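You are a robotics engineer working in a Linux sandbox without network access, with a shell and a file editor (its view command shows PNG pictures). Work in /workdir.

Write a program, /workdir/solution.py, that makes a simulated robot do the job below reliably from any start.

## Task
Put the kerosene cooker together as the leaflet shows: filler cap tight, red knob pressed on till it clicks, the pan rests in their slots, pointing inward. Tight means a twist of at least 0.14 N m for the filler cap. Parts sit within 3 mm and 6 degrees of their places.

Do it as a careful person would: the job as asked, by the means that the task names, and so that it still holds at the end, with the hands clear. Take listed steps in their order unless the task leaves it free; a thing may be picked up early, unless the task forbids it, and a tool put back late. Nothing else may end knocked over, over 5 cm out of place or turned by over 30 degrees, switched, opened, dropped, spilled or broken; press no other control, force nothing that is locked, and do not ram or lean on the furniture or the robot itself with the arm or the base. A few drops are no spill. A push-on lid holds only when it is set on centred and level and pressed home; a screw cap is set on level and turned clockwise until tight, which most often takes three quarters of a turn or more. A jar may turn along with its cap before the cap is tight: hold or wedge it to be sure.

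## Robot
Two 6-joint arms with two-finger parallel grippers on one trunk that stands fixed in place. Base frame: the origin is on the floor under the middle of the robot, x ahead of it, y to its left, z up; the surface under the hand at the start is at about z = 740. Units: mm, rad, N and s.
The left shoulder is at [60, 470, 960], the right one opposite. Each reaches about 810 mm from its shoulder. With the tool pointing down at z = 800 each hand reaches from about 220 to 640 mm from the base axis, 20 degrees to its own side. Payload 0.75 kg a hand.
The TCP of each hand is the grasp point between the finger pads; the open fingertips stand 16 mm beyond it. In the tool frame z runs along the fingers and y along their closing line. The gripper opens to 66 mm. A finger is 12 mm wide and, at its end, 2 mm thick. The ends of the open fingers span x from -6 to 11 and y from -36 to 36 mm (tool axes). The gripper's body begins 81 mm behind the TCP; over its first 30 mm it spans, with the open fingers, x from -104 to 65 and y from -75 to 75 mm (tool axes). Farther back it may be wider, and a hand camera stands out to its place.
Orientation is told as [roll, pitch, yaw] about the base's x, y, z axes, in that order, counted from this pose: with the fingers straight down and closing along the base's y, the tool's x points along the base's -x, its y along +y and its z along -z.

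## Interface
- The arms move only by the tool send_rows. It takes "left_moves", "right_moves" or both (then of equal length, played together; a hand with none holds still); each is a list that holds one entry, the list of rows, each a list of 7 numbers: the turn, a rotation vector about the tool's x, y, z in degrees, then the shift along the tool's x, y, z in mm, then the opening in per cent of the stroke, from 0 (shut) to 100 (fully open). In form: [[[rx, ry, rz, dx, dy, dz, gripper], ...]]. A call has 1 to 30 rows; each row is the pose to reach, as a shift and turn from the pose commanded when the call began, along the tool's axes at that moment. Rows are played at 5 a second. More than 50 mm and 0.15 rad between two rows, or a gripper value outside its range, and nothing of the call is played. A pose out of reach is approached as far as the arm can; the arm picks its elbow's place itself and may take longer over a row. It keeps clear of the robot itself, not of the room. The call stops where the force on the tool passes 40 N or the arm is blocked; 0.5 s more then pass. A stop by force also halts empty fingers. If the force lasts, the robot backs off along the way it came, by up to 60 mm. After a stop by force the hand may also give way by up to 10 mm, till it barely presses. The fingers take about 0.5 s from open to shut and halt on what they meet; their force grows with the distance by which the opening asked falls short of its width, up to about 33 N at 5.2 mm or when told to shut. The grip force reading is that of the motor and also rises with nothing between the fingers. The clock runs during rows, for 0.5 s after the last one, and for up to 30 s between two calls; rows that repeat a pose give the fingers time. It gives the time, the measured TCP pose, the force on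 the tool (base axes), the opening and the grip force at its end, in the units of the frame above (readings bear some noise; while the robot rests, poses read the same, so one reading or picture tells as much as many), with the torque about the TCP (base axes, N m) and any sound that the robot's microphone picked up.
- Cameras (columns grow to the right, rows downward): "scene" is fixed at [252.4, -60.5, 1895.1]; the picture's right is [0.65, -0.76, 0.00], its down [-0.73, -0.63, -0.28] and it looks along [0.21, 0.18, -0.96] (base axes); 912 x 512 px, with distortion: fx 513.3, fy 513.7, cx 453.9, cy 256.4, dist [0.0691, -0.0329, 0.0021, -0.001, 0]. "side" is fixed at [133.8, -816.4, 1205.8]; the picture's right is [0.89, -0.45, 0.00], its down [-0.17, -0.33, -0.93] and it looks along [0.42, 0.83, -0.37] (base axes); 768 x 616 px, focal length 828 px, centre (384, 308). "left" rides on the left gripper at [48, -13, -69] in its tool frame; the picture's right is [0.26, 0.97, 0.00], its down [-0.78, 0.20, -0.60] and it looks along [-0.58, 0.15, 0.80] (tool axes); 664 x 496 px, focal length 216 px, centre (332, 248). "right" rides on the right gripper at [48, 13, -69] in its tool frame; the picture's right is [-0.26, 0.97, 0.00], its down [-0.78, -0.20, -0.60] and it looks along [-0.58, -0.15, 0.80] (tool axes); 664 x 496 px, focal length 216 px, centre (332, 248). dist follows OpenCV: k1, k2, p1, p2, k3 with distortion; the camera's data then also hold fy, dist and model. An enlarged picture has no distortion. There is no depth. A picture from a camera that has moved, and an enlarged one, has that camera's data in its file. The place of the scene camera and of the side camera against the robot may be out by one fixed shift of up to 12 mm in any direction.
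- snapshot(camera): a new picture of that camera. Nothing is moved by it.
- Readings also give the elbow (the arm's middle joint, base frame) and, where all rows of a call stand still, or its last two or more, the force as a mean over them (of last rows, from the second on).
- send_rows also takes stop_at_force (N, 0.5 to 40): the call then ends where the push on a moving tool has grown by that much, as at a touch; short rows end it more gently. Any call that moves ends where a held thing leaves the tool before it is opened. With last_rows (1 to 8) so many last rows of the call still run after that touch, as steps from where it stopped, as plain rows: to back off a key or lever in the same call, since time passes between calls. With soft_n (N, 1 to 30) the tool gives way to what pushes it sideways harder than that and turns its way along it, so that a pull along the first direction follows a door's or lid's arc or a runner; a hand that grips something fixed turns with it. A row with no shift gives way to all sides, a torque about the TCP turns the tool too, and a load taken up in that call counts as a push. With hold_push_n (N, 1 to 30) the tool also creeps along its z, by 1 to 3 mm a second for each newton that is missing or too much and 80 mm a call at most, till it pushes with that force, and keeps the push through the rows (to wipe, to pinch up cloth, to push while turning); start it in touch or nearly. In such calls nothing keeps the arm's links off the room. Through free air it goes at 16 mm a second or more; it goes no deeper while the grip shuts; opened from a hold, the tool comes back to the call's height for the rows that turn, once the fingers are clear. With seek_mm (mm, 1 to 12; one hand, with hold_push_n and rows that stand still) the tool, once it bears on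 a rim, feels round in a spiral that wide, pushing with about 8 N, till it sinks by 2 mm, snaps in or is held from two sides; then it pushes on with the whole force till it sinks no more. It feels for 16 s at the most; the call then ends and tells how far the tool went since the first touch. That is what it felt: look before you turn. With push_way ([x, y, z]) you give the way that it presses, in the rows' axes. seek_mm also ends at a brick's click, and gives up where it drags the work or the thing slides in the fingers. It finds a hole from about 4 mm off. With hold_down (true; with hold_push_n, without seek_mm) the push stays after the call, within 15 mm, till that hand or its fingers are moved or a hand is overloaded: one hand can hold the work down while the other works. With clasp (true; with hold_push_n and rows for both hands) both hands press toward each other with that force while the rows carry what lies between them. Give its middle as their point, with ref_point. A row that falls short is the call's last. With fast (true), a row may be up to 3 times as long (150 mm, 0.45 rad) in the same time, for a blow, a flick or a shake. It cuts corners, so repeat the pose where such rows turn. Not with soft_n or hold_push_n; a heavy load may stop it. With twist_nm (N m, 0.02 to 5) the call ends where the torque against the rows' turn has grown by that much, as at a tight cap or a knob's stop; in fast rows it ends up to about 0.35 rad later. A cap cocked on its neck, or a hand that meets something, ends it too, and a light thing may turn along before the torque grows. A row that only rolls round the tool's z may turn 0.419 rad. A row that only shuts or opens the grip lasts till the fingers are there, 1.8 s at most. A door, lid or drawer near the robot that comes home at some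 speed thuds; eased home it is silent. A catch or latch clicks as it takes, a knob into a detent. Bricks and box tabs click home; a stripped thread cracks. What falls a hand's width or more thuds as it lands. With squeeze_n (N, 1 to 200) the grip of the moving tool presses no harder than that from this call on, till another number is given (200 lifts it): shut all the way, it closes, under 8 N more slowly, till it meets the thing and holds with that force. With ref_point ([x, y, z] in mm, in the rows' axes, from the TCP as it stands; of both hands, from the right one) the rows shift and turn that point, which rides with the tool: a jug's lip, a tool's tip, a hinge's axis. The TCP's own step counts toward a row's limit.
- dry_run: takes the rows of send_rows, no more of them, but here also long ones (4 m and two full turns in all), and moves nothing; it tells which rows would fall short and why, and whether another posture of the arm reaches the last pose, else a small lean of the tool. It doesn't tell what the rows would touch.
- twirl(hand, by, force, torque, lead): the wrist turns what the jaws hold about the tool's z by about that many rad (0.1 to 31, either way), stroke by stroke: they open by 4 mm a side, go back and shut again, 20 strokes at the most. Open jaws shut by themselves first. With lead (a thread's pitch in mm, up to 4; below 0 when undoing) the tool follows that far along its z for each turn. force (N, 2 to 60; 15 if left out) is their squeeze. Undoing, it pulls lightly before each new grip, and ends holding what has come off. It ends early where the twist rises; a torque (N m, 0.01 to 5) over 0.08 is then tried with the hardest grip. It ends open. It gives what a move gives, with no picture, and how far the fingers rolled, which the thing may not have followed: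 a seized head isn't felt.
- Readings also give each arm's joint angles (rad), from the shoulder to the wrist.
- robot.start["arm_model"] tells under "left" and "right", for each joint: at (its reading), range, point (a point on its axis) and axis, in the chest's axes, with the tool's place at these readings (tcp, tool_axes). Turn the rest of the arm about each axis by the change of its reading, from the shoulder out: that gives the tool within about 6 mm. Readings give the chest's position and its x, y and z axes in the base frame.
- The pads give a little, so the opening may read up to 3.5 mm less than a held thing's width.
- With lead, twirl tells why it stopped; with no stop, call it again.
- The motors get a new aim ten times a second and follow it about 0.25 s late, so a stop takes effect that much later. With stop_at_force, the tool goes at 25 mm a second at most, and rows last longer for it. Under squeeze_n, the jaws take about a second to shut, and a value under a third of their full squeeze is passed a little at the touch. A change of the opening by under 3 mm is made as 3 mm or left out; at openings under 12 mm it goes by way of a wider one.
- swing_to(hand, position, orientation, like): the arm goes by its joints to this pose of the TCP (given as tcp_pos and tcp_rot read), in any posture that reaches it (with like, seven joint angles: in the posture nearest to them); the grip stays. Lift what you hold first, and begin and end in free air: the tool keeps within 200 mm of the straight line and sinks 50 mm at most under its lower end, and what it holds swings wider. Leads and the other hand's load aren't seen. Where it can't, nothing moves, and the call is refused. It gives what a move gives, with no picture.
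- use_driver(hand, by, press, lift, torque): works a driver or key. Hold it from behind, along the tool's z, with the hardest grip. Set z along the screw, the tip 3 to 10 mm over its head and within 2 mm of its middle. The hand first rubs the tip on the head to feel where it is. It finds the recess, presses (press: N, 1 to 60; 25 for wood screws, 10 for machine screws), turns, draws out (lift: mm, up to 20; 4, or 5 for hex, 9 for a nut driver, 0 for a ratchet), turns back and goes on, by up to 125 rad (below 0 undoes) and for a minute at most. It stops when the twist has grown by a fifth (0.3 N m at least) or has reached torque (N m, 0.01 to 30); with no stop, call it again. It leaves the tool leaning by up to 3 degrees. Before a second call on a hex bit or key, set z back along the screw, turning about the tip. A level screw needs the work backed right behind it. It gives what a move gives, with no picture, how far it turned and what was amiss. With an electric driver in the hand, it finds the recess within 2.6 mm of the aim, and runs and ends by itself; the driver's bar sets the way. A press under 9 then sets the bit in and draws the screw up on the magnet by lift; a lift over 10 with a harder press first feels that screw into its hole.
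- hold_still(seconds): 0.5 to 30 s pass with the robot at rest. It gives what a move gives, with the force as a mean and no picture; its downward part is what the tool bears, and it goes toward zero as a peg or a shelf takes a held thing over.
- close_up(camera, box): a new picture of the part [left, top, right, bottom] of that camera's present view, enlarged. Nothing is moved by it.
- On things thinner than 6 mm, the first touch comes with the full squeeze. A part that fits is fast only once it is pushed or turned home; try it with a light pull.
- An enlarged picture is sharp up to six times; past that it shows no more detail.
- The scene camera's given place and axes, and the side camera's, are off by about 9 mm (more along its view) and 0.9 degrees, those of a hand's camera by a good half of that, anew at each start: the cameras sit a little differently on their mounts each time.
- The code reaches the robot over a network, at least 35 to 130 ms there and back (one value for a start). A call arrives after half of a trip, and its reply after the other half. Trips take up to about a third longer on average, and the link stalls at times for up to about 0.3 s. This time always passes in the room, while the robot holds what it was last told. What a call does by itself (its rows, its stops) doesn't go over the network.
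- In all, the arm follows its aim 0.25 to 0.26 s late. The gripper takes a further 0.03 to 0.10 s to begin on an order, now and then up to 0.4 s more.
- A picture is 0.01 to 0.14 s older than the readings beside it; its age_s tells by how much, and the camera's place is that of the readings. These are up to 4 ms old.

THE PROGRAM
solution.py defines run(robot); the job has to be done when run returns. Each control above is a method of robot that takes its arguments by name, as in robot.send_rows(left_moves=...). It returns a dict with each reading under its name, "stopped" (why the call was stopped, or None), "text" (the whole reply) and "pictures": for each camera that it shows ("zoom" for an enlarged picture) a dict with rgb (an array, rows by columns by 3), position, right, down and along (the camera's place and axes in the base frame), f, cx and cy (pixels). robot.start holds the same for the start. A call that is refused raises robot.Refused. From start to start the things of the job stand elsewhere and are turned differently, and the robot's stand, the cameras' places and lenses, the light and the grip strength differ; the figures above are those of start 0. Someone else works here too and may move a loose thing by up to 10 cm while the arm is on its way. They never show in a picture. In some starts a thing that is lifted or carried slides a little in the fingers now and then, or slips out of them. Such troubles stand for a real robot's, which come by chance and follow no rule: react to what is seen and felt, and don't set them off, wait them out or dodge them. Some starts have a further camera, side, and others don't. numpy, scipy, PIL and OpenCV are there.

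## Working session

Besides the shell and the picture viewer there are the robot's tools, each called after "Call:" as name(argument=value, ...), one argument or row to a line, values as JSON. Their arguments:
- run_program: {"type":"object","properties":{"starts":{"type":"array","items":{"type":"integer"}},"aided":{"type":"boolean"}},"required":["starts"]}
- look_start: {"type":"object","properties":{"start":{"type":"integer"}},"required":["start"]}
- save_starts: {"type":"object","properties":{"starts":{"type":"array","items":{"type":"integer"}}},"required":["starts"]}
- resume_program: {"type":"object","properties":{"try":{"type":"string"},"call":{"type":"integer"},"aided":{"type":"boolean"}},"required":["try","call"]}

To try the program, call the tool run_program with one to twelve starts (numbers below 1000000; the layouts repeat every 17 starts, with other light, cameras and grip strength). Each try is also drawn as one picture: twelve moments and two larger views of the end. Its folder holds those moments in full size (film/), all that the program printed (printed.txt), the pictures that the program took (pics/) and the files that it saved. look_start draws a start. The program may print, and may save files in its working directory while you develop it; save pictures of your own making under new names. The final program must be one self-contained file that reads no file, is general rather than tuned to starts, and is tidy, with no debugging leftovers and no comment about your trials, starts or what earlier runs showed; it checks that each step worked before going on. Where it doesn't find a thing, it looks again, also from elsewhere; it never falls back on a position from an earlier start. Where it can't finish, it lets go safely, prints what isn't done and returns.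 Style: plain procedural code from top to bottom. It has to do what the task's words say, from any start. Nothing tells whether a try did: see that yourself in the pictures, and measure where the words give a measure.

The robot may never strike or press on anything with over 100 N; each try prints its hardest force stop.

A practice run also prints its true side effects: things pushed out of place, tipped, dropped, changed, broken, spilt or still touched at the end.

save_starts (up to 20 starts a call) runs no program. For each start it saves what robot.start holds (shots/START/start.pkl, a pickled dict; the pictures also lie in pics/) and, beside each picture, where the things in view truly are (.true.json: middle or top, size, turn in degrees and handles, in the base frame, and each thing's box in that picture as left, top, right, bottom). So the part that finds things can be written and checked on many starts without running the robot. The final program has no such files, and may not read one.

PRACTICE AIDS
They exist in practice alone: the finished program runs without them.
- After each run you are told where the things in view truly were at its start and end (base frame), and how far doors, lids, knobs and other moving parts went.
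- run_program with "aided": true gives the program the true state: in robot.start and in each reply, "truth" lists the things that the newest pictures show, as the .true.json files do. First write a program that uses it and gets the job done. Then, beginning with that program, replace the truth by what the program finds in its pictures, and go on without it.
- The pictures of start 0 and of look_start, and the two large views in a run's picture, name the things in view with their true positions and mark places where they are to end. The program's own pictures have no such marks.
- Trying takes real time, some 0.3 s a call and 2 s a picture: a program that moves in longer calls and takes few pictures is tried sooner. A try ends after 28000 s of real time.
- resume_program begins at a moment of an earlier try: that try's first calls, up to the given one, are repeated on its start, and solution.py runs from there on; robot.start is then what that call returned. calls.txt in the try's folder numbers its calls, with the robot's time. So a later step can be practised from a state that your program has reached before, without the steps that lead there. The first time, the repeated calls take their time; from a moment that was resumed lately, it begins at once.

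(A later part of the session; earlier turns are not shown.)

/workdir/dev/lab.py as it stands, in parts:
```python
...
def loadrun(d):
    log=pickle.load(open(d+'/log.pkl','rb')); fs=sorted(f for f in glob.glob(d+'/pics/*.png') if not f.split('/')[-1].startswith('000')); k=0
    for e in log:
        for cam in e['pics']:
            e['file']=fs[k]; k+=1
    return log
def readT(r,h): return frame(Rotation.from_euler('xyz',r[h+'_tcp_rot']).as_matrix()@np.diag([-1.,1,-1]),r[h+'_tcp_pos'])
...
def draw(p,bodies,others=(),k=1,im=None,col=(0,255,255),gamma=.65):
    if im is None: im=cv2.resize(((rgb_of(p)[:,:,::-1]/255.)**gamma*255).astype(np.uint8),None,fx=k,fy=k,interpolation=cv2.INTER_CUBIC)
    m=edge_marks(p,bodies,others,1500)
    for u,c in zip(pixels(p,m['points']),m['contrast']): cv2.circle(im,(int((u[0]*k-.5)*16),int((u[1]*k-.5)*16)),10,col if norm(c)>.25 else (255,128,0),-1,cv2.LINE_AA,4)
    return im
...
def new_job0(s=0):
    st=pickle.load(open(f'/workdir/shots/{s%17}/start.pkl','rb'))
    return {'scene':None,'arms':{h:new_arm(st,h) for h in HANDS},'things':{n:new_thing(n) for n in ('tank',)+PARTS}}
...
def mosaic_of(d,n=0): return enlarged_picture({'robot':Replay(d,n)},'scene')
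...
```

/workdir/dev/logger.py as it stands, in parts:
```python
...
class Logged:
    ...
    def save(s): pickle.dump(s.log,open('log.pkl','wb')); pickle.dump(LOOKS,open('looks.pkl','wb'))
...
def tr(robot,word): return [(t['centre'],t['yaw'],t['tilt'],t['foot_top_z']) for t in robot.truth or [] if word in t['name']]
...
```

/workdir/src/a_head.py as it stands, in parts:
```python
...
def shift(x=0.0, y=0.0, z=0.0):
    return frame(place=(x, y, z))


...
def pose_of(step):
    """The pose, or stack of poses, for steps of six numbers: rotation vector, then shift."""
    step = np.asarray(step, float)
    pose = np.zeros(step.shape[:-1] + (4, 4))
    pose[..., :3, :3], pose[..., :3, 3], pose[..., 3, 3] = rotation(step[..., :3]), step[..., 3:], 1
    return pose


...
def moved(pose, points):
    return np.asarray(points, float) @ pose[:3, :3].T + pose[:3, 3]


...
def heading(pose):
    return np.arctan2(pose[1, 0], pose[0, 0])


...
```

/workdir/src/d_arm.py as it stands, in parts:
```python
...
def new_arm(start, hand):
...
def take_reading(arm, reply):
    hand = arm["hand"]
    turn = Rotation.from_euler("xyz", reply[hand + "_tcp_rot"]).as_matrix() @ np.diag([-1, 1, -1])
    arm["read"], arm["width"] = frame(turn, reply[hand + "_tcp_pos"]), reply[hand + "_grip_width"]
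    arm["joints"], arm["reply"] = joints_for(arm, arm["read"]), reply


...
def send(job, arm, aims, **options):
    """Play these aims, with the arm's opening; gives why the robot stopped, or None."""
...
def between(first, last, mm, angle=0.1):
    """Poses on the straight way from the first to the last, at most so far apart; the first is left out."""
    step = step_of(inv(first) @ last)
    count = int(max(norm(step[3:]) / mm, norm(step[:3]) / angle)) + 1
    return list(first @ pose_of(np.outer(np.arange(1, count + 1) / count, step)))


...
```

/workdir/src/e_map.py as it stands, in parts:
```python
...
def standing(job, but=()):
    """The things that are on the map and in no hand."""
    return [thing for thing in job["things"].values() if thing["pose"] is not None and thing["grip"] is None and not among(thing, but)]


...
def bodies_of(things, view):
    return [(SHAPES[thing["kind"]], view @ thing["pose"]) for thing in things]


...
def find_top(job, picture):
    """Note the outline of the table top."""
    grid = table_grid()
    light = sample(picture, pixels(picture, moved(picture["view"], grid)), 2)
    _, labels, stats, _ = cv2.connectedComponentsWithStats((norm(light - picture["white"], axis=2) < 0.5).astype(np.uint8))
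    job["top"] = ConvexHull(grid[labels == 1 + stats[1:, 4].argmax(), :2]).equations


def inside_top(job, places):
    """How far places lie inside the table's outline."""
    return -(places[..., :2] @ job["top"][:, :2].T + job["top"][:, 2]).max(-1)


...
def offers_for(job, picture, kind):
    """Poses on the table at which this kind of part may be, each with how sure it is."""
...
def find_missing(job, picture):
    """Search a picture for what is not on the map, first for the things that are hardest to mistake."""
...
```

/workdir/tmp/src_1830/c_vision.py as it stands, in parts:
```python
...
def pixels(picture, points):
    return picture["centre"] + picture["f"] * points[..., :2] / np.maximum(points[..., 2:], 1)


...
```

```bash
cd /workdir; cat dev/lab.py dev/show.py; sed -n 400,418p runs/023_start15/calls.txt | cut -c1-200; ls runs/023_start15/pics | tail -60 | head -30
```

```text
import sys,glob,json,pickle,time,os
SRC='/workdir/src/'
for _f in sorted(glob.glob(SRC+'[a-y]_*.py')): exec(compile(open(_f).read(),_f,'exec'),globals())
np.set_printoptions(suppress=True,precision=2,linewidth=200)
def loadpic(f):
    c=json.load(open(f[:-4]+'.json')); c['rgb']=cv2.imread(f)[:,:,::-1].copy(); p=picture_of(c); p['rgb']=c['rgb']; p['file']=f; return p
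def loadrun(d):
    log=pickle.load(open(d+'/log.pkl','rb')); fs=sorted(f for f in glob.glob(d+'/pics/*.png') if not f.split('/')[-1].startswith('000')); k=0
    for e in log:
        for cam in e['pics']:
            e['file']=fs[k]; k+=1
    return log
def readT(r,h): return frame(Rotation.from_euler('xyz',r[h+'_tcp_rot']).as_matrix()@np.diag([-1.,1,-1]),r[h+'_tcp_pos'])
KINDS=[('tank','tank'),('cap','cap'),('knob','knob'),('narrow','narrow sleeve'),('spreader','spreader'),('wide','wide sleeve'),('drum','drum'),('ring','ring'),('rest','rest')]
def kind_of(name):
    for a,b in KINDS:
        if a in name: return b
def truthT(t):
    T=on_table(t['centre'][0],t['centre'][1],np.radians(t['yaw']))
    return T@shift(-14.5) if 'tank' in t['name'] else T
def draw(p,bodies,others=(),k=1,im=None,col=(0,255,255),gamma=.65):
    if im is None: im=cv2.resize(((rgb_of(p)[:,:,::-1]/255.)**gamma*255).astype(np.uint8),None,fx=k,fy=k,interpolation=cv2.INTER_CUBIC)
    m=edge_marks(p,bodies,others,1500)
    for u,c in zip(pixels(p,m['points']),m['contrast']): cv2.circle(im,(int((u[0]*k-.5)*16),int((u[1]*k-.5)*16)),10,col if norm(c)>.25 else (255,128,0),-1,cv2.LINE_AA,4)
    return im
def truth_of(s):
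    t=json.load(open(glob.glob(f'/workdir/shots/{s%17}/pics/*scene.true.json')[0])); t=t if isinstance(t,list) else t['things']
    return [(kind_of(x['name']),truthT(x)) for x in t if abs(x['centre'][1])<640 and kind_of(x['name']) and 'leaflet' not in x['name']]
def loadmosaic(d):
    m=pickle.load(open(d+'/mosaic.pkl','rb')); m['light']=tint_of(cv2.imread(d+'/mosaic.png')[:,:,::-1].astype(np.float32)/180); m['blurred']={}; return m
def rgb_of(p): L=p['light']; return np.clip((np.exp((L+L.mean(-1,keepdims=True))/2)-.1)*180,0,255)
def say(*a): pass
def remember(*a): pass
def new_job0(s=0):
    st=pickle.load(open(f'/workdir/shots/{s%17}/start.pkl','rb'))
    return {'scene':None,'arms':{h:new_arm(st,h) for h in HANDS},'things':{n:new_thing(n) for n in ('tank',)+PARTS}}
def true_job(s):
    job=new_job0(s); i=0
    for k,T in truth_of(s):
        if k=='rest': i+=1
        job['things'][k+' %d'%i if k=='rest' else k]['pose']=T
    job['top']=ConvexHull([(240,-640),(900,-640),(900,640),(240,640)]).equations
    return job
class Replay:
    def __init__(s,d,n=0):
        s.log=loadrun(d); s.i=[i for i,e in enumerate(s.log) if e['name']=='snapshot' and e['args']['camera']=='scene'][n]
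    def nxt(s,**k):
        e=s.log[s.i]; s.i+=1; c=list(e['pics'])[0]; return {'pictures':{c:dict(e['pics'][c],rgb=cv2.imread(e['file'])[:,:,::-1].copy())}}
    snapshot=close_up=nxt
def mosaic_of(d,n=0): return enlarged_picture({'robot':Replay(d,n)},'scene')
def scatter(sets,title='',size=(330,400)):
    W,H=size; im=np.full((H,W,3),255,np.uint8); X=np.concatenate([s[0] for s in sets]); Y=np.concatenate([s[1] for s in sets])
    if not len(X): return im
    x0,x1,y0,y1=X.min(),X.max()+1e-6,Y.min(),Y.max()+1e-6
    P=lambda x,y:(int(35+(x-x0)/(x1-x0)*(W-45)),int(H-20-(y-y0)/(y1-y0)*(H-40)))
    def ticks(a,b):
        st=10**np.floor(np.log10((b-a)/2.5)); st*=(1 if (b-a)/st<8 else 2 if (b-a)/st<14 else 5); return np.arange(np.ceil(a/st)*st,b,st)
    for t in ticks(x0,x1): cv2.line(im,P(t,y0),P(t,y1),(220,220,220)); cv2.putText(im,'%g'%round(t,4),(P(t,y0)[0]-10,H-5),0,.35,(0,0,0))
    for t in ticks(y0,y1): cv2.line(im,P(x0,t),P(x1,t),(220,220,220)); cv2.putText(im,'%g'%round(t,4),(2,P(x0,t)[1]+3),0,.35,(0,0,0))
    for xs,ys,c in sets:
        for x,y in zip(xs,ys): cv2.circle(im,P(x,y),2,c,-1)
    cv2.putText(im,title,(40,14),0,.5,(0,0,0)); return im
# show.py run n1 n2 ... : hand pictures of these calls with the believed shapes drawn in
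exec(open('/workdir/dev/lab.py').read())
d=glob.glob('/workdir/runs/'+sys.argv[1])[0]; log=loadrun(d); looks=pickle.load(open(d+'/looks.pkl','rb')); ims=[]
crop='-c' in sys.argv; raw='-r' in sys.argv
for n in [int(a) for a in sys.argv[2:] if a[0]!='-']:
    e=log[n-1]; p=loadpic(e['file']); L=looks.get(n); k=2 if crop else 1
    B=[]
    if L:
        B=[(SHAPES[a],L['view']@T) for a,T in L['things']]+[(FINGERS[s],L['mount']@shift(0,s*L['width']/2)) for s in(-1,1)]
        if L['held']: B.append((SHAPES[L['held'][0]],L['mount']@L['held'][1]))
    im=draw(p,B,k=k) if B and not raw else cv2.resize((255*(p['rgb'][:,:,::-1]/255.)**.65).astype(np.uint8),None,fx=k,fy=k,interpolation=cv2.INTER_CUBIC)
    im=im[250:746,332:996].copy() if crop else cv2.resize(im,(664,496)); cv2.putText(im,str(n),(5,20),0,.7,(0,0,255),2); ims.append(im)
c=min(len(ims),3)
while len(ims)%c: ims.append(0*ims[0])
cv2.imwrite('/workdir/tmp/m.png',np.vstack([np.hstack(ims[i:i+c]) for i in range(0,len(ims),c)]))
400 512.3 s send_rows
401 512.3 s snapshot
402 517.3 s send_rows
403 517.4 s snapshot
404 518.7 s send_rows
405 519.5 s send_rows
406 520.3 s send_rows
407 520.3 s snapshot
408 521.5 s send_rows
409 522.3 s send_rows
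410 522.3 s snapshot
411 524.1 s send_rows
412 525.5 s send_rows
413 525.6 s snapshot
414 530.0 s send_rows
415 531.0 s send_rows
416 537.2 s send_rows
417 537.3 s snapshot
418 537.4 s close_up
577_zoom.json
577_zoom.png
578_zoom.json
578_zoom.png
579_zoom.json
579_zoom.png
581_right.json
581_right.png
582_right.json
582_right.png
583_zoom.json
583_zoom.png
584_zoom.json
584_zoom.png
585_zoom.json
585_zoom.png
586_zoom.json
586_zoom.png
587_zoom.json
587_zoom.png
588_zoom.json
588_zoom.png
589_zoom.json
589_zoom.png
590_zoom.json
590_zoom.png
592_right.json
592_right.png
593_right.json
593_right.png
```

```bash
cd /workdir; python3 dev/show.py 023_start15 380 397 401 403 410 413; cat > tmp/q.py <<'E'
exec(open('/workdir/dev/lab.py').read())
log=loadrun('runs/023_start15'); L=pickle.load(open('runs/023_start15/looks.pkl','rb'))
for n in (411,412,414):
    e=log[n-1]; print(n,{k:v for k,v in e['reply'].items() if k.startswith('left') or k=='stopped'})
A=readT(log[411]['reply'],'left')
for r in log[413]['args']['left_moves'][0]:
    T=A@pose_of(np.r_[np.radians(r[:3]),r[3:6]]); print(T[:3,3], np.degrees(Rotation.from_matrix(T[:3,:3]@np.diag([-1,1,-1])).as_euler('xyz')), (T@L[413]['held'][1])[:3,3])
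print([(k,T[:3,3]) for k,T in L[413]['things']])
print(L[413]['held'])
E
python3 tmp/q.py
```

```text
411 {'stopped': None, 'left_tcp_pos': [550.3, 310.0, 757.1], 'left_tcp_rot': [0.0, 0.021, -0.049], 'left_wrist_force': [6.2, -3.1, 0.6], 'left_mean force': [9.75, -3.78, -1.12], 'left_wrist_torque': [-0.23, -0.17, 0.06], 'left_grip_width': 47.0, 'left_finger_force': 32.6, 'left_joint angles': [0.312, 0.848, 0.0, 1.274, 0.007, 1.042, 0.26], 'left_elbow': [311.0, 389.0, 1113.8], "left joints allow a turn about the tool's z of": [3.316, -2.793]}
412 {'stopped': None, 'left_tcp_pos': [548.6, 310.6, 778.5], 'left_tcp_rot': [0.002, 0.03, -0.049], 'left_wrist_force': [5.4, -1.5, -7.9], 'left_wrist_torque': [0.1, -0.11, 0.04], 'left_grip_width': 47.0, 'left_finger_force': 32.1, 'left_joint angles': [0.312, 0.806, 0.0, 1.274, 0.007, 1.091, 0.26], 'left_elbow': [305.0, 390.9, 1125.2], "left joints allow a turn about the tool's z of": [3.316, -2.793]}
414 {'stopped': 'stopped in row 16 (left hand): the held thing left the tool; the commanded pose is now the measured one', 'left_tcp_pos': [404.3, 166.4, 975.3], 'left_tcp_rot': [0.019, 0.016, -0.031], 'left_wrist_force': [-4.2, 4.1, -2.5], 'left_wrist_torque': [-0.09, -0.03, 0.0], 'left_grip_width': 0.0, 'left_finger_force': 23.5, 'left_joint angles': [0.724, 0.382, 0.0, 1.326, -0.003, 1.457, 0.693], 'left_elbow': [184.8, 358.9, 1215.8], "left joints allow a turn about the tool's z of": [3.665, -2.269]}
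[547.96 310.98 794.94] [ 0.2   2.01 -2.74] [541.75 241.62 778.31]
[548.27 311.23 819.7 ] [ 0.24  2.02 -2.69] [542.12 241.88 803.02]
[548.63 311.52 844.46] [ 0.27  2.02 -2.64] [542.53 242.17 827.74]
[549.04 311.78 869.25] [ 0.3   2.03 -2.6 ] [543.   242.44 852.48]
[549.49 312.02 894.06] [ 0.33  2.03 -2.55] [543.51 242.69 877.26]
[549.99 312.24 918.91] [ 0.36  2.03 -2.49] [544.07 242.9  902.08]
[550.54 312.42 943.81] [ 0.38  2.03 -2.43] [544.69 243.09 926.95]
[551.14 312.57 968.77] [ 0.4   2.02 -2.37] [545.37 243.23 951.89]
[532.02 285.05 966.97] [ 0.53  2.52 -2.32] [526.15 215.76 949.95]
[514.13 261.11 967.87] [ 0.52  2.48 -2.19] [508.44 191.8  950.87]
[494.77 238.77 968.6 ] [ 0.5   2.43 -2.04] [489.27 169.43 951.62]
[474.08 218.11 969.13] [ 0.48  2.39 -1.9 ] [468.77 148.75 952.17]
[452.22 199.23 969.46] [ 0.46  2.36 -1.76] [447.09 129.86 952.52]
[429.33 182.2  969.58] [ 0.44  2.33 -1.61] [424.39 112.81 952.67]
[405.58 167.1  969.5 ] [ 0.42  2.3  -1.46] [400.83  97.69 952.6 ]
[381.12 153.95 969.18] [ 0.41  2.27 -1.31] [376.55  84.53 952.31]
[356.11 142.81 968.64] [ 0.39  2.25 -1.16] [351.74  73.37 951.78]
[358.89 143.52 965.13] [ 0.64  2.49 -1.1 ] [354.51  74.15 947.98]
[('tank', array([361.03,  74.98, 740.  ])), ('cap', array([275.41,  96.07, 812.  ])), ('knob', array([328.39, -55.81, 802.  ])), ('narrow sleeve', array([360.82,  75.21, 819.  ])), ('spreader', array([361.04,  75.53, 887.  ])), ('wide sleeve', array([360.71,  75.44, 819.  ])), ('drum', array([361.63,  74.95, 819.  ])), ('rest', array([325.97, 352.53, 740.  ])), ('rest', array([480.82, 485.94, 740.  ]))]
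('ring', array([[  0.17,  -0.99,   0.01,   2.3 ],
       [ -0.99,  -0.17,   0.  , -69.63],
       [  0.  ,  -0.01,  -1.  ,  16.49],
       [  0.  ,   0.  ,   0.  ,   1.  ]]))
```

View /workdir/tmp/m.png

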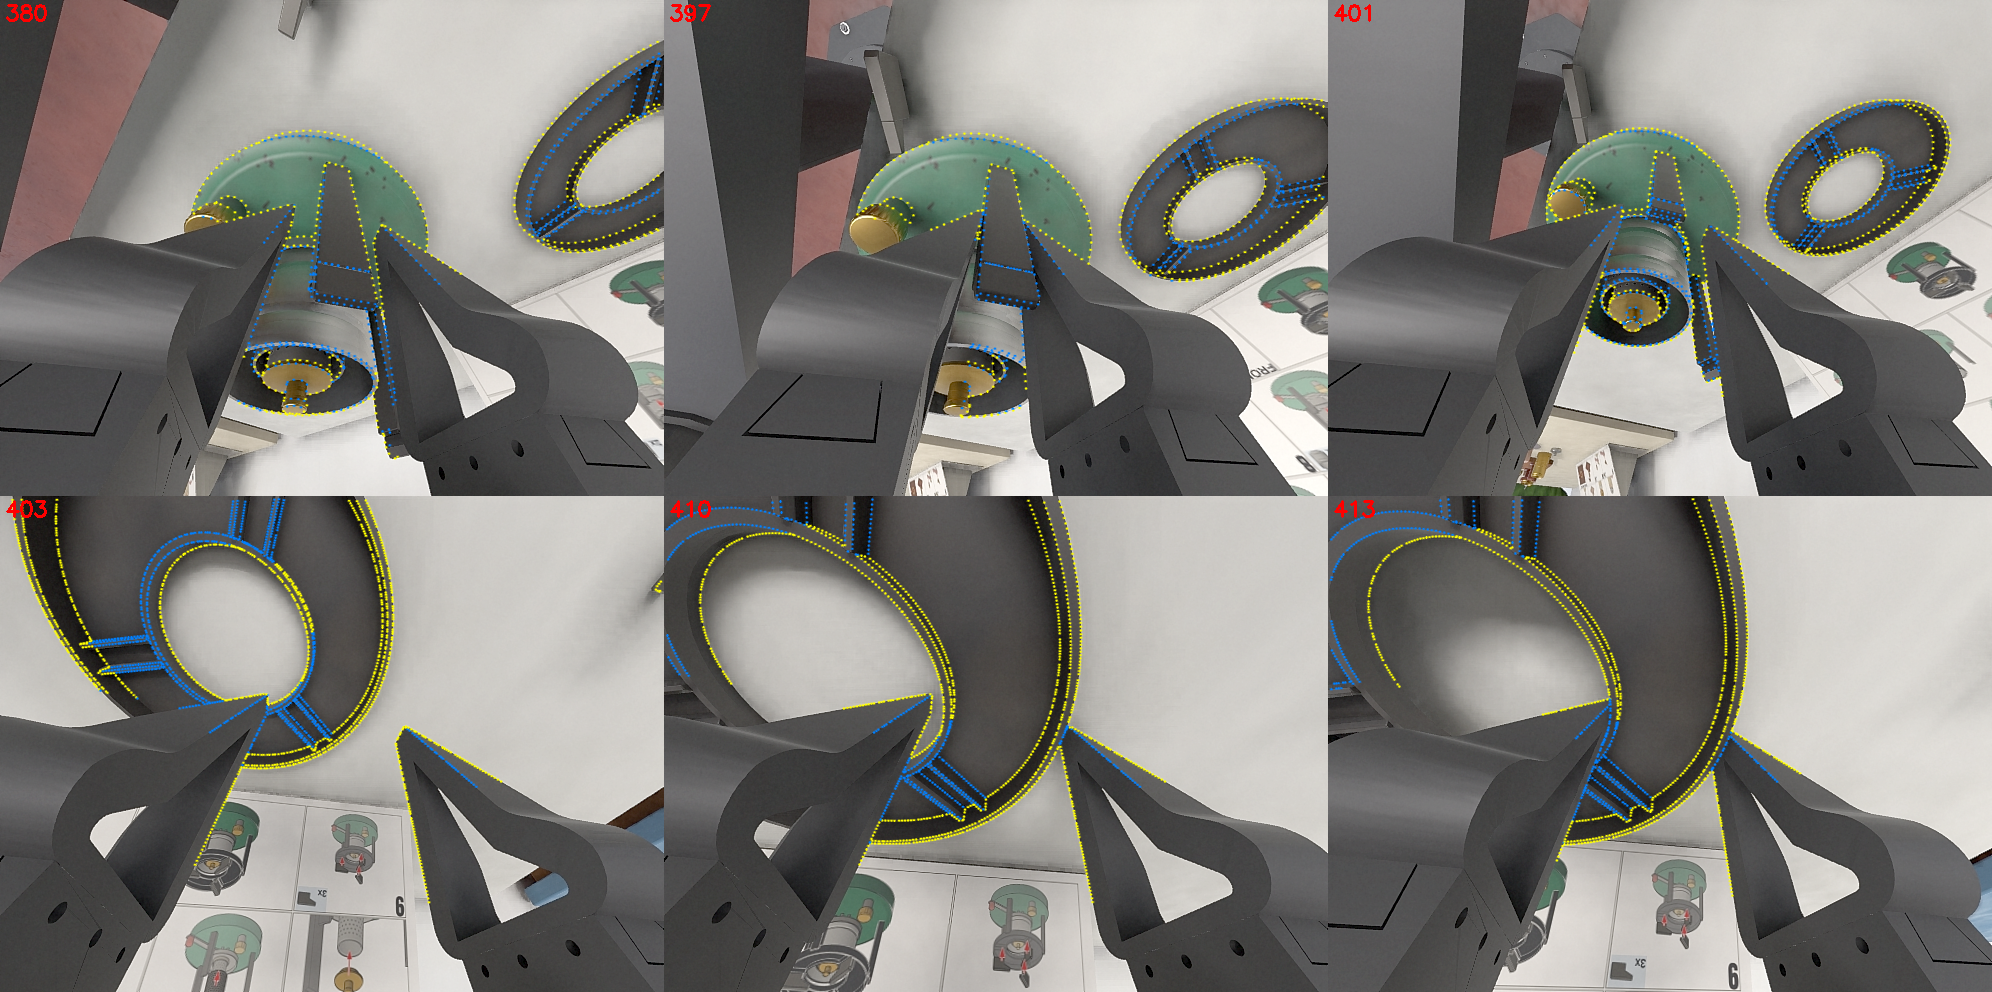

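```bash
cd /workdir; cat dev/build.sh; cat > dev/x8.py <<'E'
def run(robot):
    robot = Logged(robot)
    job = {"robot": robot, "heard": ""}
    st = pickle.load(open('/workdir/shots/15/start.pkl','rb'))
    arm = new_arm(st, 'left')
    r = robot.hold_still(seconds=0.5); take_reading(arm, r); arm['aim'] = arm['read']; arm['opening'] = 0
    def tell(tag):
        r = robot.snapshot(camera='left')
        print(tag, r.get('t'), arm['width'], arm['read'][:3,3], tr(robot,'ring'), robot.r.get('left_mean force'))
    tell('start')
    for i in range(3):
        r = robot.hold_still(seconds=4); take_reading(arm, r); tell('hold')
    base = arm['aim']
    for i in range(8):
        d = np.array([(0,60,0),(0,0,0),(-60,0,0),(0,0,0)][i%4])
        goal = shift(*d) @ base
        print(send(job, arm, between(arm['aim'], goal, 30))); tell('move')
    robot.save()
E
dev/build.sh dev/x8.py
```

```text
#!/bin/bash
# build.sh tail.py : solution.py = src + dev logging + experiment
cd /workdir; cat src/[a-y]_*.py dev/logger.py "$@" > solution.py; python3 -m py_compile solution.py
```

Call:
resume_program(
  try="023_start15",
  call=413,
  aided=true,
)

```text
start 15: the program ran to its end; ended at 550 s after 24 calls; force stops 0; side effects: none; picture: runs/024_start15/film.png
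truly, at the start (base frame, mm): kerosene cooker tank middle [423.0, -32.0, 829.0], turned -88.0 degrees; narrow flame sleeve middle [410.0, -480.0, 777.0], turned -166.0 degrees; flame spreader middle [281.0, -307.0, 752.0], turned -54.0 degrees; wide flame sleeve middle [599.0, -83.0, 775.0], turned -5.0 degrees; heat drum middle [497.0, -309.0, 780.0], turned -62.0 degrees; cooker top ring middle [541.0, 239.0, 749.0], turned -105.0 degrees; pan rest middle [379.0, 190.0, 757.0], turned -148.0 degrees; pan rest middle [261.0, 96.0, 757.0], turned 114.0 degrees; pan rest middle [311.0, 346.0, 757.0], turned 15.0 degrees; filler cap middle [366.0, -289.0, 749.0], turned -179.0 degrees; wick lever knob middle [577.0, -159.0, 751.0], turned -5.0 degrees
truly, at the end (base frame, mm): kerosene cooker tank middle [344.0, 56.0, 829.0], turned -104.0 degrees; narrow flame sleeve middle [348.0, 69.0, 857.0], turned -119.0 degrees; flame spreader middle [348.0, 70.0, 899.0], turned 96.0 degrees; wide flame sleeve middle [348.0, 69.0, 854.0], turned -34.0 degrees; heat drum middle [348.0, 69.0, 859.0], turned -124.0 degrees; cooker top ring middle [541.0, 293.0, 749.0], turned -104.0 degrees; pan rest middle [467.0, 475.0, 757.0], turned -180.0 degrees; pan rest middle [229.0, 157.0, 757.0], turned 122.0 degrees; pan rest middle [311.0, 346.0, 757.0], turned 15.0 degrees; filler cap middle [262.0, 91.0, 821.0], turned -118.0 degrees; wick lever knob middle [315.0, -61.0, 813.0], turned 10.0 degrees; cooker leaflet middle [777.0, 196.0, 873.0], turned -90.0 degrees
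start None 47.0 [548.6 310.6 778.8] [([539.0, 241.0, 771.0], -105.0, 0, [761.0, 780.0])] [5.76, -1.79, -8.2]
hold None 47.0 [549.1 310.5 780.2] [([540.0, 240.0, 772.0], -105.0, 0, [763.0, 782.0])] [5.66, -1.94, -7.78]
hold None 46.9 [549.7 310.3 781.5] [([540.0, 240.0, 773.0], -105.0, 0, [764.0, 782.0])] [5.29, -1.76, -7.1]
hold None 46.9 [549.8 310.3 782.3] [([540.0, 240.0, 774.0], -105.0, 0, [765.0, 783.0])] [5.16, -1.71, -6.35]
None
move None 46.9 [551.5 370.4 780.2] [([543.0, 301.0, 772.0], -104.0, 0, [763.0, 781.0])] None
None
move None 46.9 [552.2 309.3 792.9] [([542.0, 239.0, 785.0], -105.0, 1, [774.0, 796.0])] None
None
move None 46.9 [494.  309.5 781. ] [([484.0, 240.0, 773.0], -105.0, 0, [763.0, 782.0])] None
None
move None 46.7 [551.  309.1 791.5] [([541.0, 239.0, 778.0], -104.0, 1, [768.0, 789.0])] None
stopped in row 2 (left hand): the held thing left the tool; the commanded pose is now the measured one
move None 0.0 [554.5 370.7 785.9] [([541.0, 293.0, 749.0], -104.0, 0, [740.0, 758.0])] None
None
move None 0.0 [547.8 312.9 781.5] [([541.0, 293.0, 749.0], -104.0, 0, [740.0, 758.0])] None
None
move None 0.0 [490.5 314.7 774.3] [([541.0, 293.0, 749.0], -104.0, 0, [740.0, 758.0])] None
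None
move None 0.0 [544.9 309.7 782.5] [([541.0, 293.0, 749.0], -104.0, 0, [740.0, 758.0])] None
```

```bash
cd /workdir; ls runs/024_start15/pics | grep png | tr '\n' ' '; cat tmp/mont.py; python3 tmp/mont.py tmp/m.png 3 600 $(ls runs/024_start15/pics/*left.png | tail -9 | head -6); cat > tmp/q.py <<'E'
exec(open('/workdir/dev/lab.py').read())
log=loadrun('runs/024_start15')
for e in log:
    if e['name']!='snapshot': print(e['n'],{k[5:]:v for k,v in e['reply'].items() if k in('left_tcp_pos','left_grip_width','left_finger_force','left_wrist_torque')}, e['reply'].get('heard'),e['reply']['t'])
print([t for t in log[1]['reply']['truth'] if 'ring' in t['name']])
E
python3 tmp/q.py
```

```text
454_left.png 456_left.png 458_left.png 461_left.png 463_left.png 465_left.png 467_left.png 469_left.png 471_left.png 473_left.png 475_left.png 477_left.png 479_left.png import sys, cv2, numpy as np
# mont.py out cols width files...
out=sys.argv[1]; cols=int(sys.argv[2]); w=int(sys.argv[3]); fs=sys.argv[4:]
ims=[cv2.imread(f) for f in fs]
h=max(int(round(i.shape[0]*w/i.shape[1])) for i in ims)
res=[]
for f,i in zip(fs,ims):
    j=cv2.resize(i,(w,int(round(i.shape[0]*w/i.shape[1]))),interpolation=cv2.INTER_AREA)
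    k=np.zeros((h,w,3),np.uint8); k[:j.shape[0]]=j
    cv2.putText(k,f.split('/')[-1][:-4],(3,14),0,0.45,(0,255,255),1)
    res.append(k)
while len(res)%cols: res.append(res[0]*0)
cv2.imwrite(out,np.vstack([np.hstack(res[i:i+cols]) for i in range(0,len(res),cols)]))
1 {'tcp_pos': [548.6, 310.6, 778.8], 'wrist_torque': [0.1, -0.12, -0.02], 'grip_width': 47.0, 'finger_force': 31.9} None 526.7
3 {'tcp_pos': [549.1, 310.5, 780.2], 'wrist_torque': [0.1, -0.09, 0.06], 'grip_width': 47.0, 'finger_force': 32.1} None 531.4
5 {'tcp_pos': [549.7, 310.3, 781.5], 'wrist_torque': [0.15, -0.09, 0.04], 'grip_width': 46.9, 'finger_force': 31.7} None 536.0
7 {'tcp_pos': [549.8, 310.3, 782.3], 'wrist_torque': [0.14, -0.06, 0.01], 'grip_width': 46.9, 'finger_force': 32.2} None 540.6
9 {'tcp_pos': [551.5, 370.4, 780.2], 'wrist_torque': [0.24, 0.06, 0.05], 'grip_width': 46.9, 'finger_force': 32.1} None 541.7
11 {'tcp_pos': [552.2, 309.3, 792.9], 'wrist_torque': [0.13, -0.07, -0.14], 'grip_width': 46.9, 'finger_force': 32.2} None 542.7
13 {'tcp_pos': [494.0, 309.5, 781.0], 'wrist_torque': [0.15, 0.04, -0.09], 'grip_width': 46.9, 'finger_force': 32.2} None 543.8
15 {'tcp_pos': [551.0, 309.1, 791.5], 'wrist_torque': [0.11, -0.1, 0.15], 'grip_width': 46.7, 'finger_force': 31.3} None 544.9
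17 {'tcp_pos': [554.5, 370.7, 785.9], 'wrist_torque': [-0.02, 0.09, -0.03], 'grip_width': 0.0, 'finger_force': 24.7} None 546.7
19 {'tcp_pos': [547.8, 312.9, 781.5], 'wrist_torque': [-0.05, -0.13, -0.13], 'grip_width': 0.0, 'finger_force': 24.6} None 547.9
21 {'tcp_pos': [490.5, 314.7, 774.3], 'wrist_torque': [0.06, 0.03, -0.16], 'grip_width': 0.0, 'finger_force': 24.8} None 549.0
23 {'tcp_pos': [544.9, 309.7, 782.5], 'wrist_torque': [-0.02, -0.01, 0.16], 'grip_width': 0.0, 'finger_force': 24.2} None 550.0
[{'name': 'cooker top ring', 'centre': [539.0, 241.0, 771.0], 'size': [188.0, 188.0, 18.0], 'yaw': -105.0, 'tilt': 0, 'foot_top_z': [761.0, 780.0]}]
```

View /workdir/tmp/m.png

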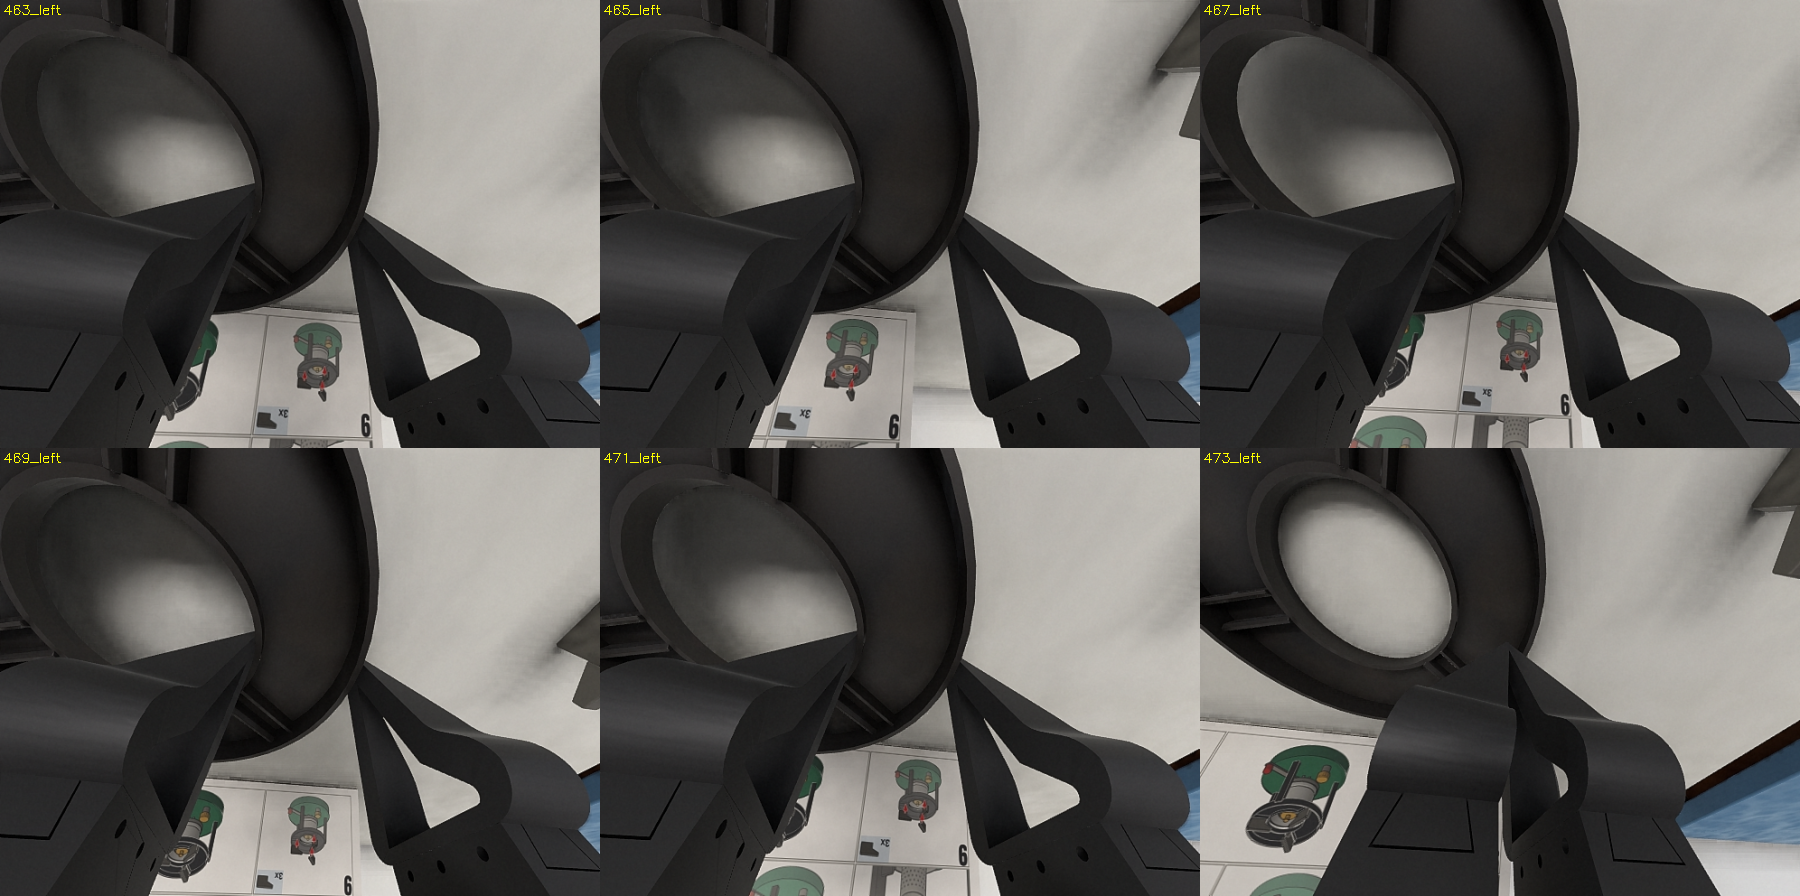

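```bash
cd /workdir; cat > dev/x8.py <<'E'
def run(robot):
    robot = Logged(robot)
    job = {"robot": robot, "heard": ""}
    st = pickle.load(open('/workdir/shots/15/start.pkl','rb'))
    arm = new_arm(st, 'left')
    r = robot.hold_still(seconds=0.5); take_reading(arm, r); arm['aim'] = arm['read']; arm['opening'] = 0
    def tell(tag):
        r = robot.snapshot(camera='left'); t=tr(robot,'ring')[0]
        print(tag, robot.r['t'], arm['width'], arm['read'][:3,3], '%.1f'%(arm['read'][2,3]-t[0][2]), t[1:3], robot.r['left_finger_force'])
    tell('start')
    base = arm['aim']
    for i in range(12):
        d = np.array([(0,60,0),(0,0,0),(-60,0,0),(0,0,0)][i%4])
        goal = shift(*d) @ base
        print(send(job, arm, between(arm['aim'], goal, 30))); tell('move')
        if arm['width']<46.85:
            for k in range(4):
                r = robot.hold_still(seconds=0.5); take_reading(arm, r); tell('hold')
        if arm['width']<10: break
    robot.save()
E
dev/build.sh dev/x8.py
```

```text
(no output)
```

Call:
resume_program(
  try="023_start15",
  call=413,
  aided=true,
)

```text
start 15: the program ran to its end; ended at 548 s after 42 calls; force stops 0; side effects: stove ring is still touched; picture: runs/025_start15/film.png
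truly, at the start (base frame, mm): kerosene cooker tank middle [423.0, -32.0, 829.0], turned -88.0 degrees; narrow flame sleeve middle [410.0, -480.0, 777.0], turned -166.0 degrees; flame spreader middle [281.0, -307.0, 752.0], turned -54.0 degrees; wide flame sleeve middle [599.0, -83.0, 775.0], turned -5.0 degrees; heat drum middle [497.0, -309.0, 780.0], turned -62.0 degrees; cooker top ring middle [541.0, 239.0, 749.0], turned -105.0 degrees; pan rest middle [379.0, 190.0, 757.0], turned -148.0 degrees; pan rest middle [261.0, 96.0, 757.0], turned 114.0 degrees; pan rest middle [311.0, 346.0, 757.0], turned 15.0 degrees; filler cap middle [366.0, -289.0, 749.0], turned -179.0 degrees; wick lever knob middle [577.0, -159.0, 751.0], turned -5.0 degrees
truly, at the end (base frame, mm): kerosene cooker tank middle [344.0, 56.0, 829.0], turned -104.0 degrees; narrow flame sleeve middle [348.0, 69.0, 857.0], turned -119.0 degrees; flame spreader middle [348.0, 70.0, 899.0], turned 96.0 degrees; wide flame sleeve middle [348.0, 69.0, 854.0], turned -34.0 degrees; heat drum middle [348.0, 69.0, 859.0], turned -124.0 degrees; cooker top ring middle [540.0, 240.0, 776.0], turned -104.0 degrees; pan rest middle [467.0, 475.0, 757.0], turned -180.0 degrees; pan rest middle [229.0, 157.0, 757.0], turned 122.0 degrees; pan rest middle [311.0, 346.0, 757.0], turned 15.0 degrees; filler cap middle [262.0, 91.0, 821.0], turned -118.0 degrees; wick lever knob middle [315.0, -61.0, 813.0], turned 10.0 degrees; cooker leaflet middle [777.0, 196.0, 873.0], turned -90.0 degrees
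start 526.7 47.0 [548.4 310.6 778.9] 7.9 (-105.0, 0) 31.7
None
move 527.7 47.0 [551.6 370.1 780.3] 8.3 (-105.0, 0) 31.9
None
move 528.7 47.0 [552.2 308.5 793.4] 7.4 (-105.0, 1) 31.9
None
move 529.8 46.9 [494.  309.2 781.6] 8.6 (-105.0, 0) 32.3
None
move 530.9 47.0 [550.5 308.6 791.8] 7.8 (-105.0, 1) 31.8
None
move 531.9 47.0 [551.9 370.2 780.9] 7.9 (-105.0, 0) 32.0
None
move 533.0 46.9 [549.9 309.7 793.1] 8.1 (-105.0, 1) 32.0
None
move 534.0 46.9 [493.4 313.8 783.5] 8.5 (-105.0, 0) 32.3
None
move 535.1 47.0 [548.2 309.1 793.4] 8.4 (-105.0, 1) 31.5
None
move 536.1 46.9 [550.7 369.9 781.4] 7.4 (-105.0, 0) 32.3
None
move 537.2 46.9 [549.3 309.  793.4] 8.4 (-105.0, 1) 31.5
None
move 538.2 46.7 [492.8 312.3 781.9] 16.9 (-104.0, 2) 31.4
hold 539.4 46.7 [492.2 312.4 782. ] 17.0 (-104.0, 2) 30.9
hold 540.5 46.7 [492.1 312.3 782.1] 17.1 (-104.0, 2) 31.7
hold 541.6 46.7 [492.  312.3 782.2] 17.2 (-104.0, 2) 31.0
hold 542.8 46.7 [491.9 312.3 782.3] 17.3 (-104.0, 2) 31.2
None
move 543.8 46.7 [548.9 310.2 792. ] 17.0 (-104.0, 2) 31.5
hold 544.9 46.7 [550.3 309.7 792.4] 16.4 (-104.0, 2) 30.7
hold 546.1 46.7 [550.5 309.7 792.4] 16.4 (-104.0, 2) 31.3
hold 547.2 46.7 [550.6 309.7 792.4] 16.4 (-104.0, 2) 31.3
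hold 548.3 46.7 [550.8 309.7 792.4] 16.4 (-104.0, 2) 31.2
```

```bash
cd /workdir; python3 - <<'E'
import re,glob,numpy as np
for f in sorted(glob.glob('runs/0*/said.txt')):
    cur=''
    for line in open(f,errors='ignore'):
        if line.startswith('===='): cur=line[:40].strip()
        for m in re.finditer(r'grip (\d\.\d+) \[([^\]]*)\]',line):
            v=np.array(m.group(2).split(),float)
            if np.abs(v[3:]).max()>1.2 or np.abs(v[:3]).max()>2: print(f[5:16],cur,line[:9],m.group(0))
E
grep -h "left the tool" -r runs/*/said.txt runs/*/printed.txt | cut -c1-150 | head; python3 - <<'E'
import pickle
log=pickle.load(open('/workdir/runs/024_start15/log.pkl','rb'))
print(log[14]['reply']['text']); print(log[16]['reply']['text'])
E
```

```text
013_start15  look 51 | grip 0.73 [-0.2  0.9  0.   1.8 -0.2 -0.4]
017_start15  look 39 | grip 0.67 [-0.5 -1.5 -0.   0.5  0.1  1.9]
017_start15  look 157  grip 0.15 [-0.2  1.2  0.  -1.3 -0.2 -1. ]
017_start15  look 157  grip 0.63 [ 0.7 19.7 -1.4  1.  -0.5 -9.9]
019_start15  look 78 | grip 0.41 [-0.1  0.4  0.  -1.9 -0.2 -1.5]
023_start15 ==== mount drum right 2.2 tilt 0 | look 302  grip 0.40 [-2.  -0.3  1.  -0.8 -1.6  1.4]
023_start15 ==== mount drum right 2.2 tilt 0 | look 308  grip 0.36 [-0.5  2.3 -0.2  0.1 -0.3  0.7]
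023_start15 ==== mount drum right 2.2 tilt 0 | look 313  grip 0.48 [ 0.6 -2.4  0.1 -0.1  0.1 -1. ]
023_start15 ==== mount drum right 2.2 tilt 0 | look 330  grip 0.57 [ 0.4  0.2  0.7 -0.6  1.7 -0.8]
look 413 | grip 0.75 [ 0.  -0.2 -0.4  0.8  0.4 -0.2] | tank 9 0.00 0 [0. 0. 0. 0. 0. 0.] | STOP 414 stopped in row 16 (left hand): the held thing left
TROUBLE 414 the left arm stopped: stopped in row 16 (left hand): the held thing left the tool; the commanded pose is now the measured one | 
STOP 17 stopped in row 2 (left hand): the held thing left the tool; the commanded pose is now the measured one | 
10 right t 24.8 at [333.3 -28.  865.5] err [10.58 -9.64  0.5 ] [-0.32  0.    0.26] F [-0.7, -1.7, 0.2] [0.09, 0.0, 0.1] w 0.0 15.8 stopped in row 11 (
ring: the left arm stopped: stopped in row 16 (left hand): the held thing left the tool; the commanded pose is now the measured one
stopped in row 2 (left hand): the held thing left the tool; the commanded pose is now the measured one
t: 544.9
left_tcp_pos: [551.0, 309.1, 791.5]
left_tcp_rot: [-0.004, 0.007, -0.047]
left_wrist_force: [-14.2, 3.5, -0.3]
left_wrist_torque: [0.11, -0.1, 0.15]
left_grip_width: 46.7
left_finger_force: 31.3
left_joint angles: [0.314, 0.777, 0.0, 1.283, 0.007, 1.089, 0.264]
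left_elbow: [300.1, 392.1, 1132.0]
right_tcp_pos: [301.4, -660.0, 1054.8]
right_tcp_rot: [0.077, 0.091, -0.663]
right_wrist_force: [0.2, -0.5, 0.1]
right_wrist_torque: [-0.04, -0.01, -0.04]
right_grip_width: 16.8
right_finger_force: 0.1
right_joint angles: [-0.714, -0.11, 0.0, 1.721, 0.072, 1.627, -0.047]
right_elbow: [80.0, -487.2, 1264.9]
left joints allow a turn about the tool's z of: [3.316, -2.793]
chest position: [0.1, 0.0, 960.0]
chest axes: [[1.0, 0.0, 0.0], [0.0, 1.0, 0.0], [0.0, 0.0, 1.0]]
t: 546.7
left_tcp_pos: [554.5, 370.7, 785.9]
left_tcp_rot: [-0.005, 0.012, -0.042]
left_wrist_force: [1.9, 0.2, 0.1]
left_wrist_torque: [-0.02, 0.09, -0.03]
left_grip_width: 0.0
left_finger_force: 24.7
left_joint angles: [0.195, 0.752, 0.0, 1.353, 0.009, 1.049, 0.15]
left_elbow: [303.9, 422.0, 1138.0]
right_tcp_pos: [301.4, -659.9, 1054.8]
right_tcp_rot: [0.077, 0.091, -0.663]
right_wrist_force: [0.6, 0.7, 0.3]
right_wrist_torque: [0.0, 0.02, -0.05]
right_grip_width: 16.8
right_finger_force: 0.0
right_joint angles: [-0.714, -0.11, 0.0, 1.721, 0.072, 1.627, -0.047]
right_elbow: [80.0, -487.2, 1264.9]
left joints allow a turn about the tool's z of: [3.142, -2.793]
chest position: [0.1, 0.0, 960.0]
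chest axes: [[1.0, 0.0, 0.0], [0.0, 1.0, 0.0], [0.0, 0.0, 1.0]]
stopped in row 2 (left hand): the held thing left the tool; the commanded pose is now the measured one
```

```bash
cd /workdir
head -3 runs/023_start15/said.txt | cut -c1-400; cat > tmp/q.py <<'E'
exec(open('/workdir/dev/lab.py').read())
say=lambda *a: print(*a)
job=new_job0(15); p=mosaic_of('runs/023_start15'); find_top(job,p); find_missing(job,p)
for sc,pose,k in offers_for(job,p,'rest'): print(round(sc,2),pose[:2,3],np.degrees(heading(pose)).round())
im=draw(p,bodies_of(standing(job),p['view']))
c=pixels(p,moved(p['view'],[(330,150,740)]))[0].astype(int); im=im[max(c[1]-250,0):c[1]+250,max(c[0]-330,0):c[0]+330]
cv2.imwrite('tmp/m.png',cv2.resize(im,None,fx=1.6,fy=1.6)); print(inside_top(job,np.array([[274.,102]])))
E
python3 tmp/q.py
```

```text
tank 0.43 | ring 0.52 [555. 244.] | knob 0.51 [ 588. -154.] | narrow sleeve 0.50 [ 420. -474.] | cap 0.47 [ 377. -283.] | spreader 0.41 [ 291. -301.] | wide sleeve 0.31 [612. -78.] | drum 0.29 [ 508. -304.] | rest 1 0.60 [326. 353.] | rest 2 0.55 [392. 196.] | 
CHECKPOINT 9 | 

tank 0.43
ring 0.52 [555. 244.]
knob 0.51 [ 588. -154.]
narrow sleeve 0.50 [ 420. -474.]
cap 0.47 [ 377. -283.]
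spreader 0.41 [ 291. -301.]
wide sleeve 0.31 [612. -78.]
drum 0.29 [ 508. -304.]
rest 1 0.60 [326. 353.]
rest 2 0.55 [392. 196.]
0.06 [358.43 356.95] 180.0
0.03 [647.53 235.64] 89.0
0.11 [ 440.96 -466.42] 162.0
0.12 [275.33 122.86] 155.0
0.04 [572.1  25.4] 117.0
0.05 [646.82 255.03] 106.0
0.06 [359.34 348.13] 3.0
0.11 [659.23 236.51] -91.0
0.1 [ 440.5  -466.46] -18.0
0.11 [278.71 121.08] -26.0
0.04 [572.04  25.08] -64.0
0.04 [647.03 256.69] -77.0
[47.78]
```

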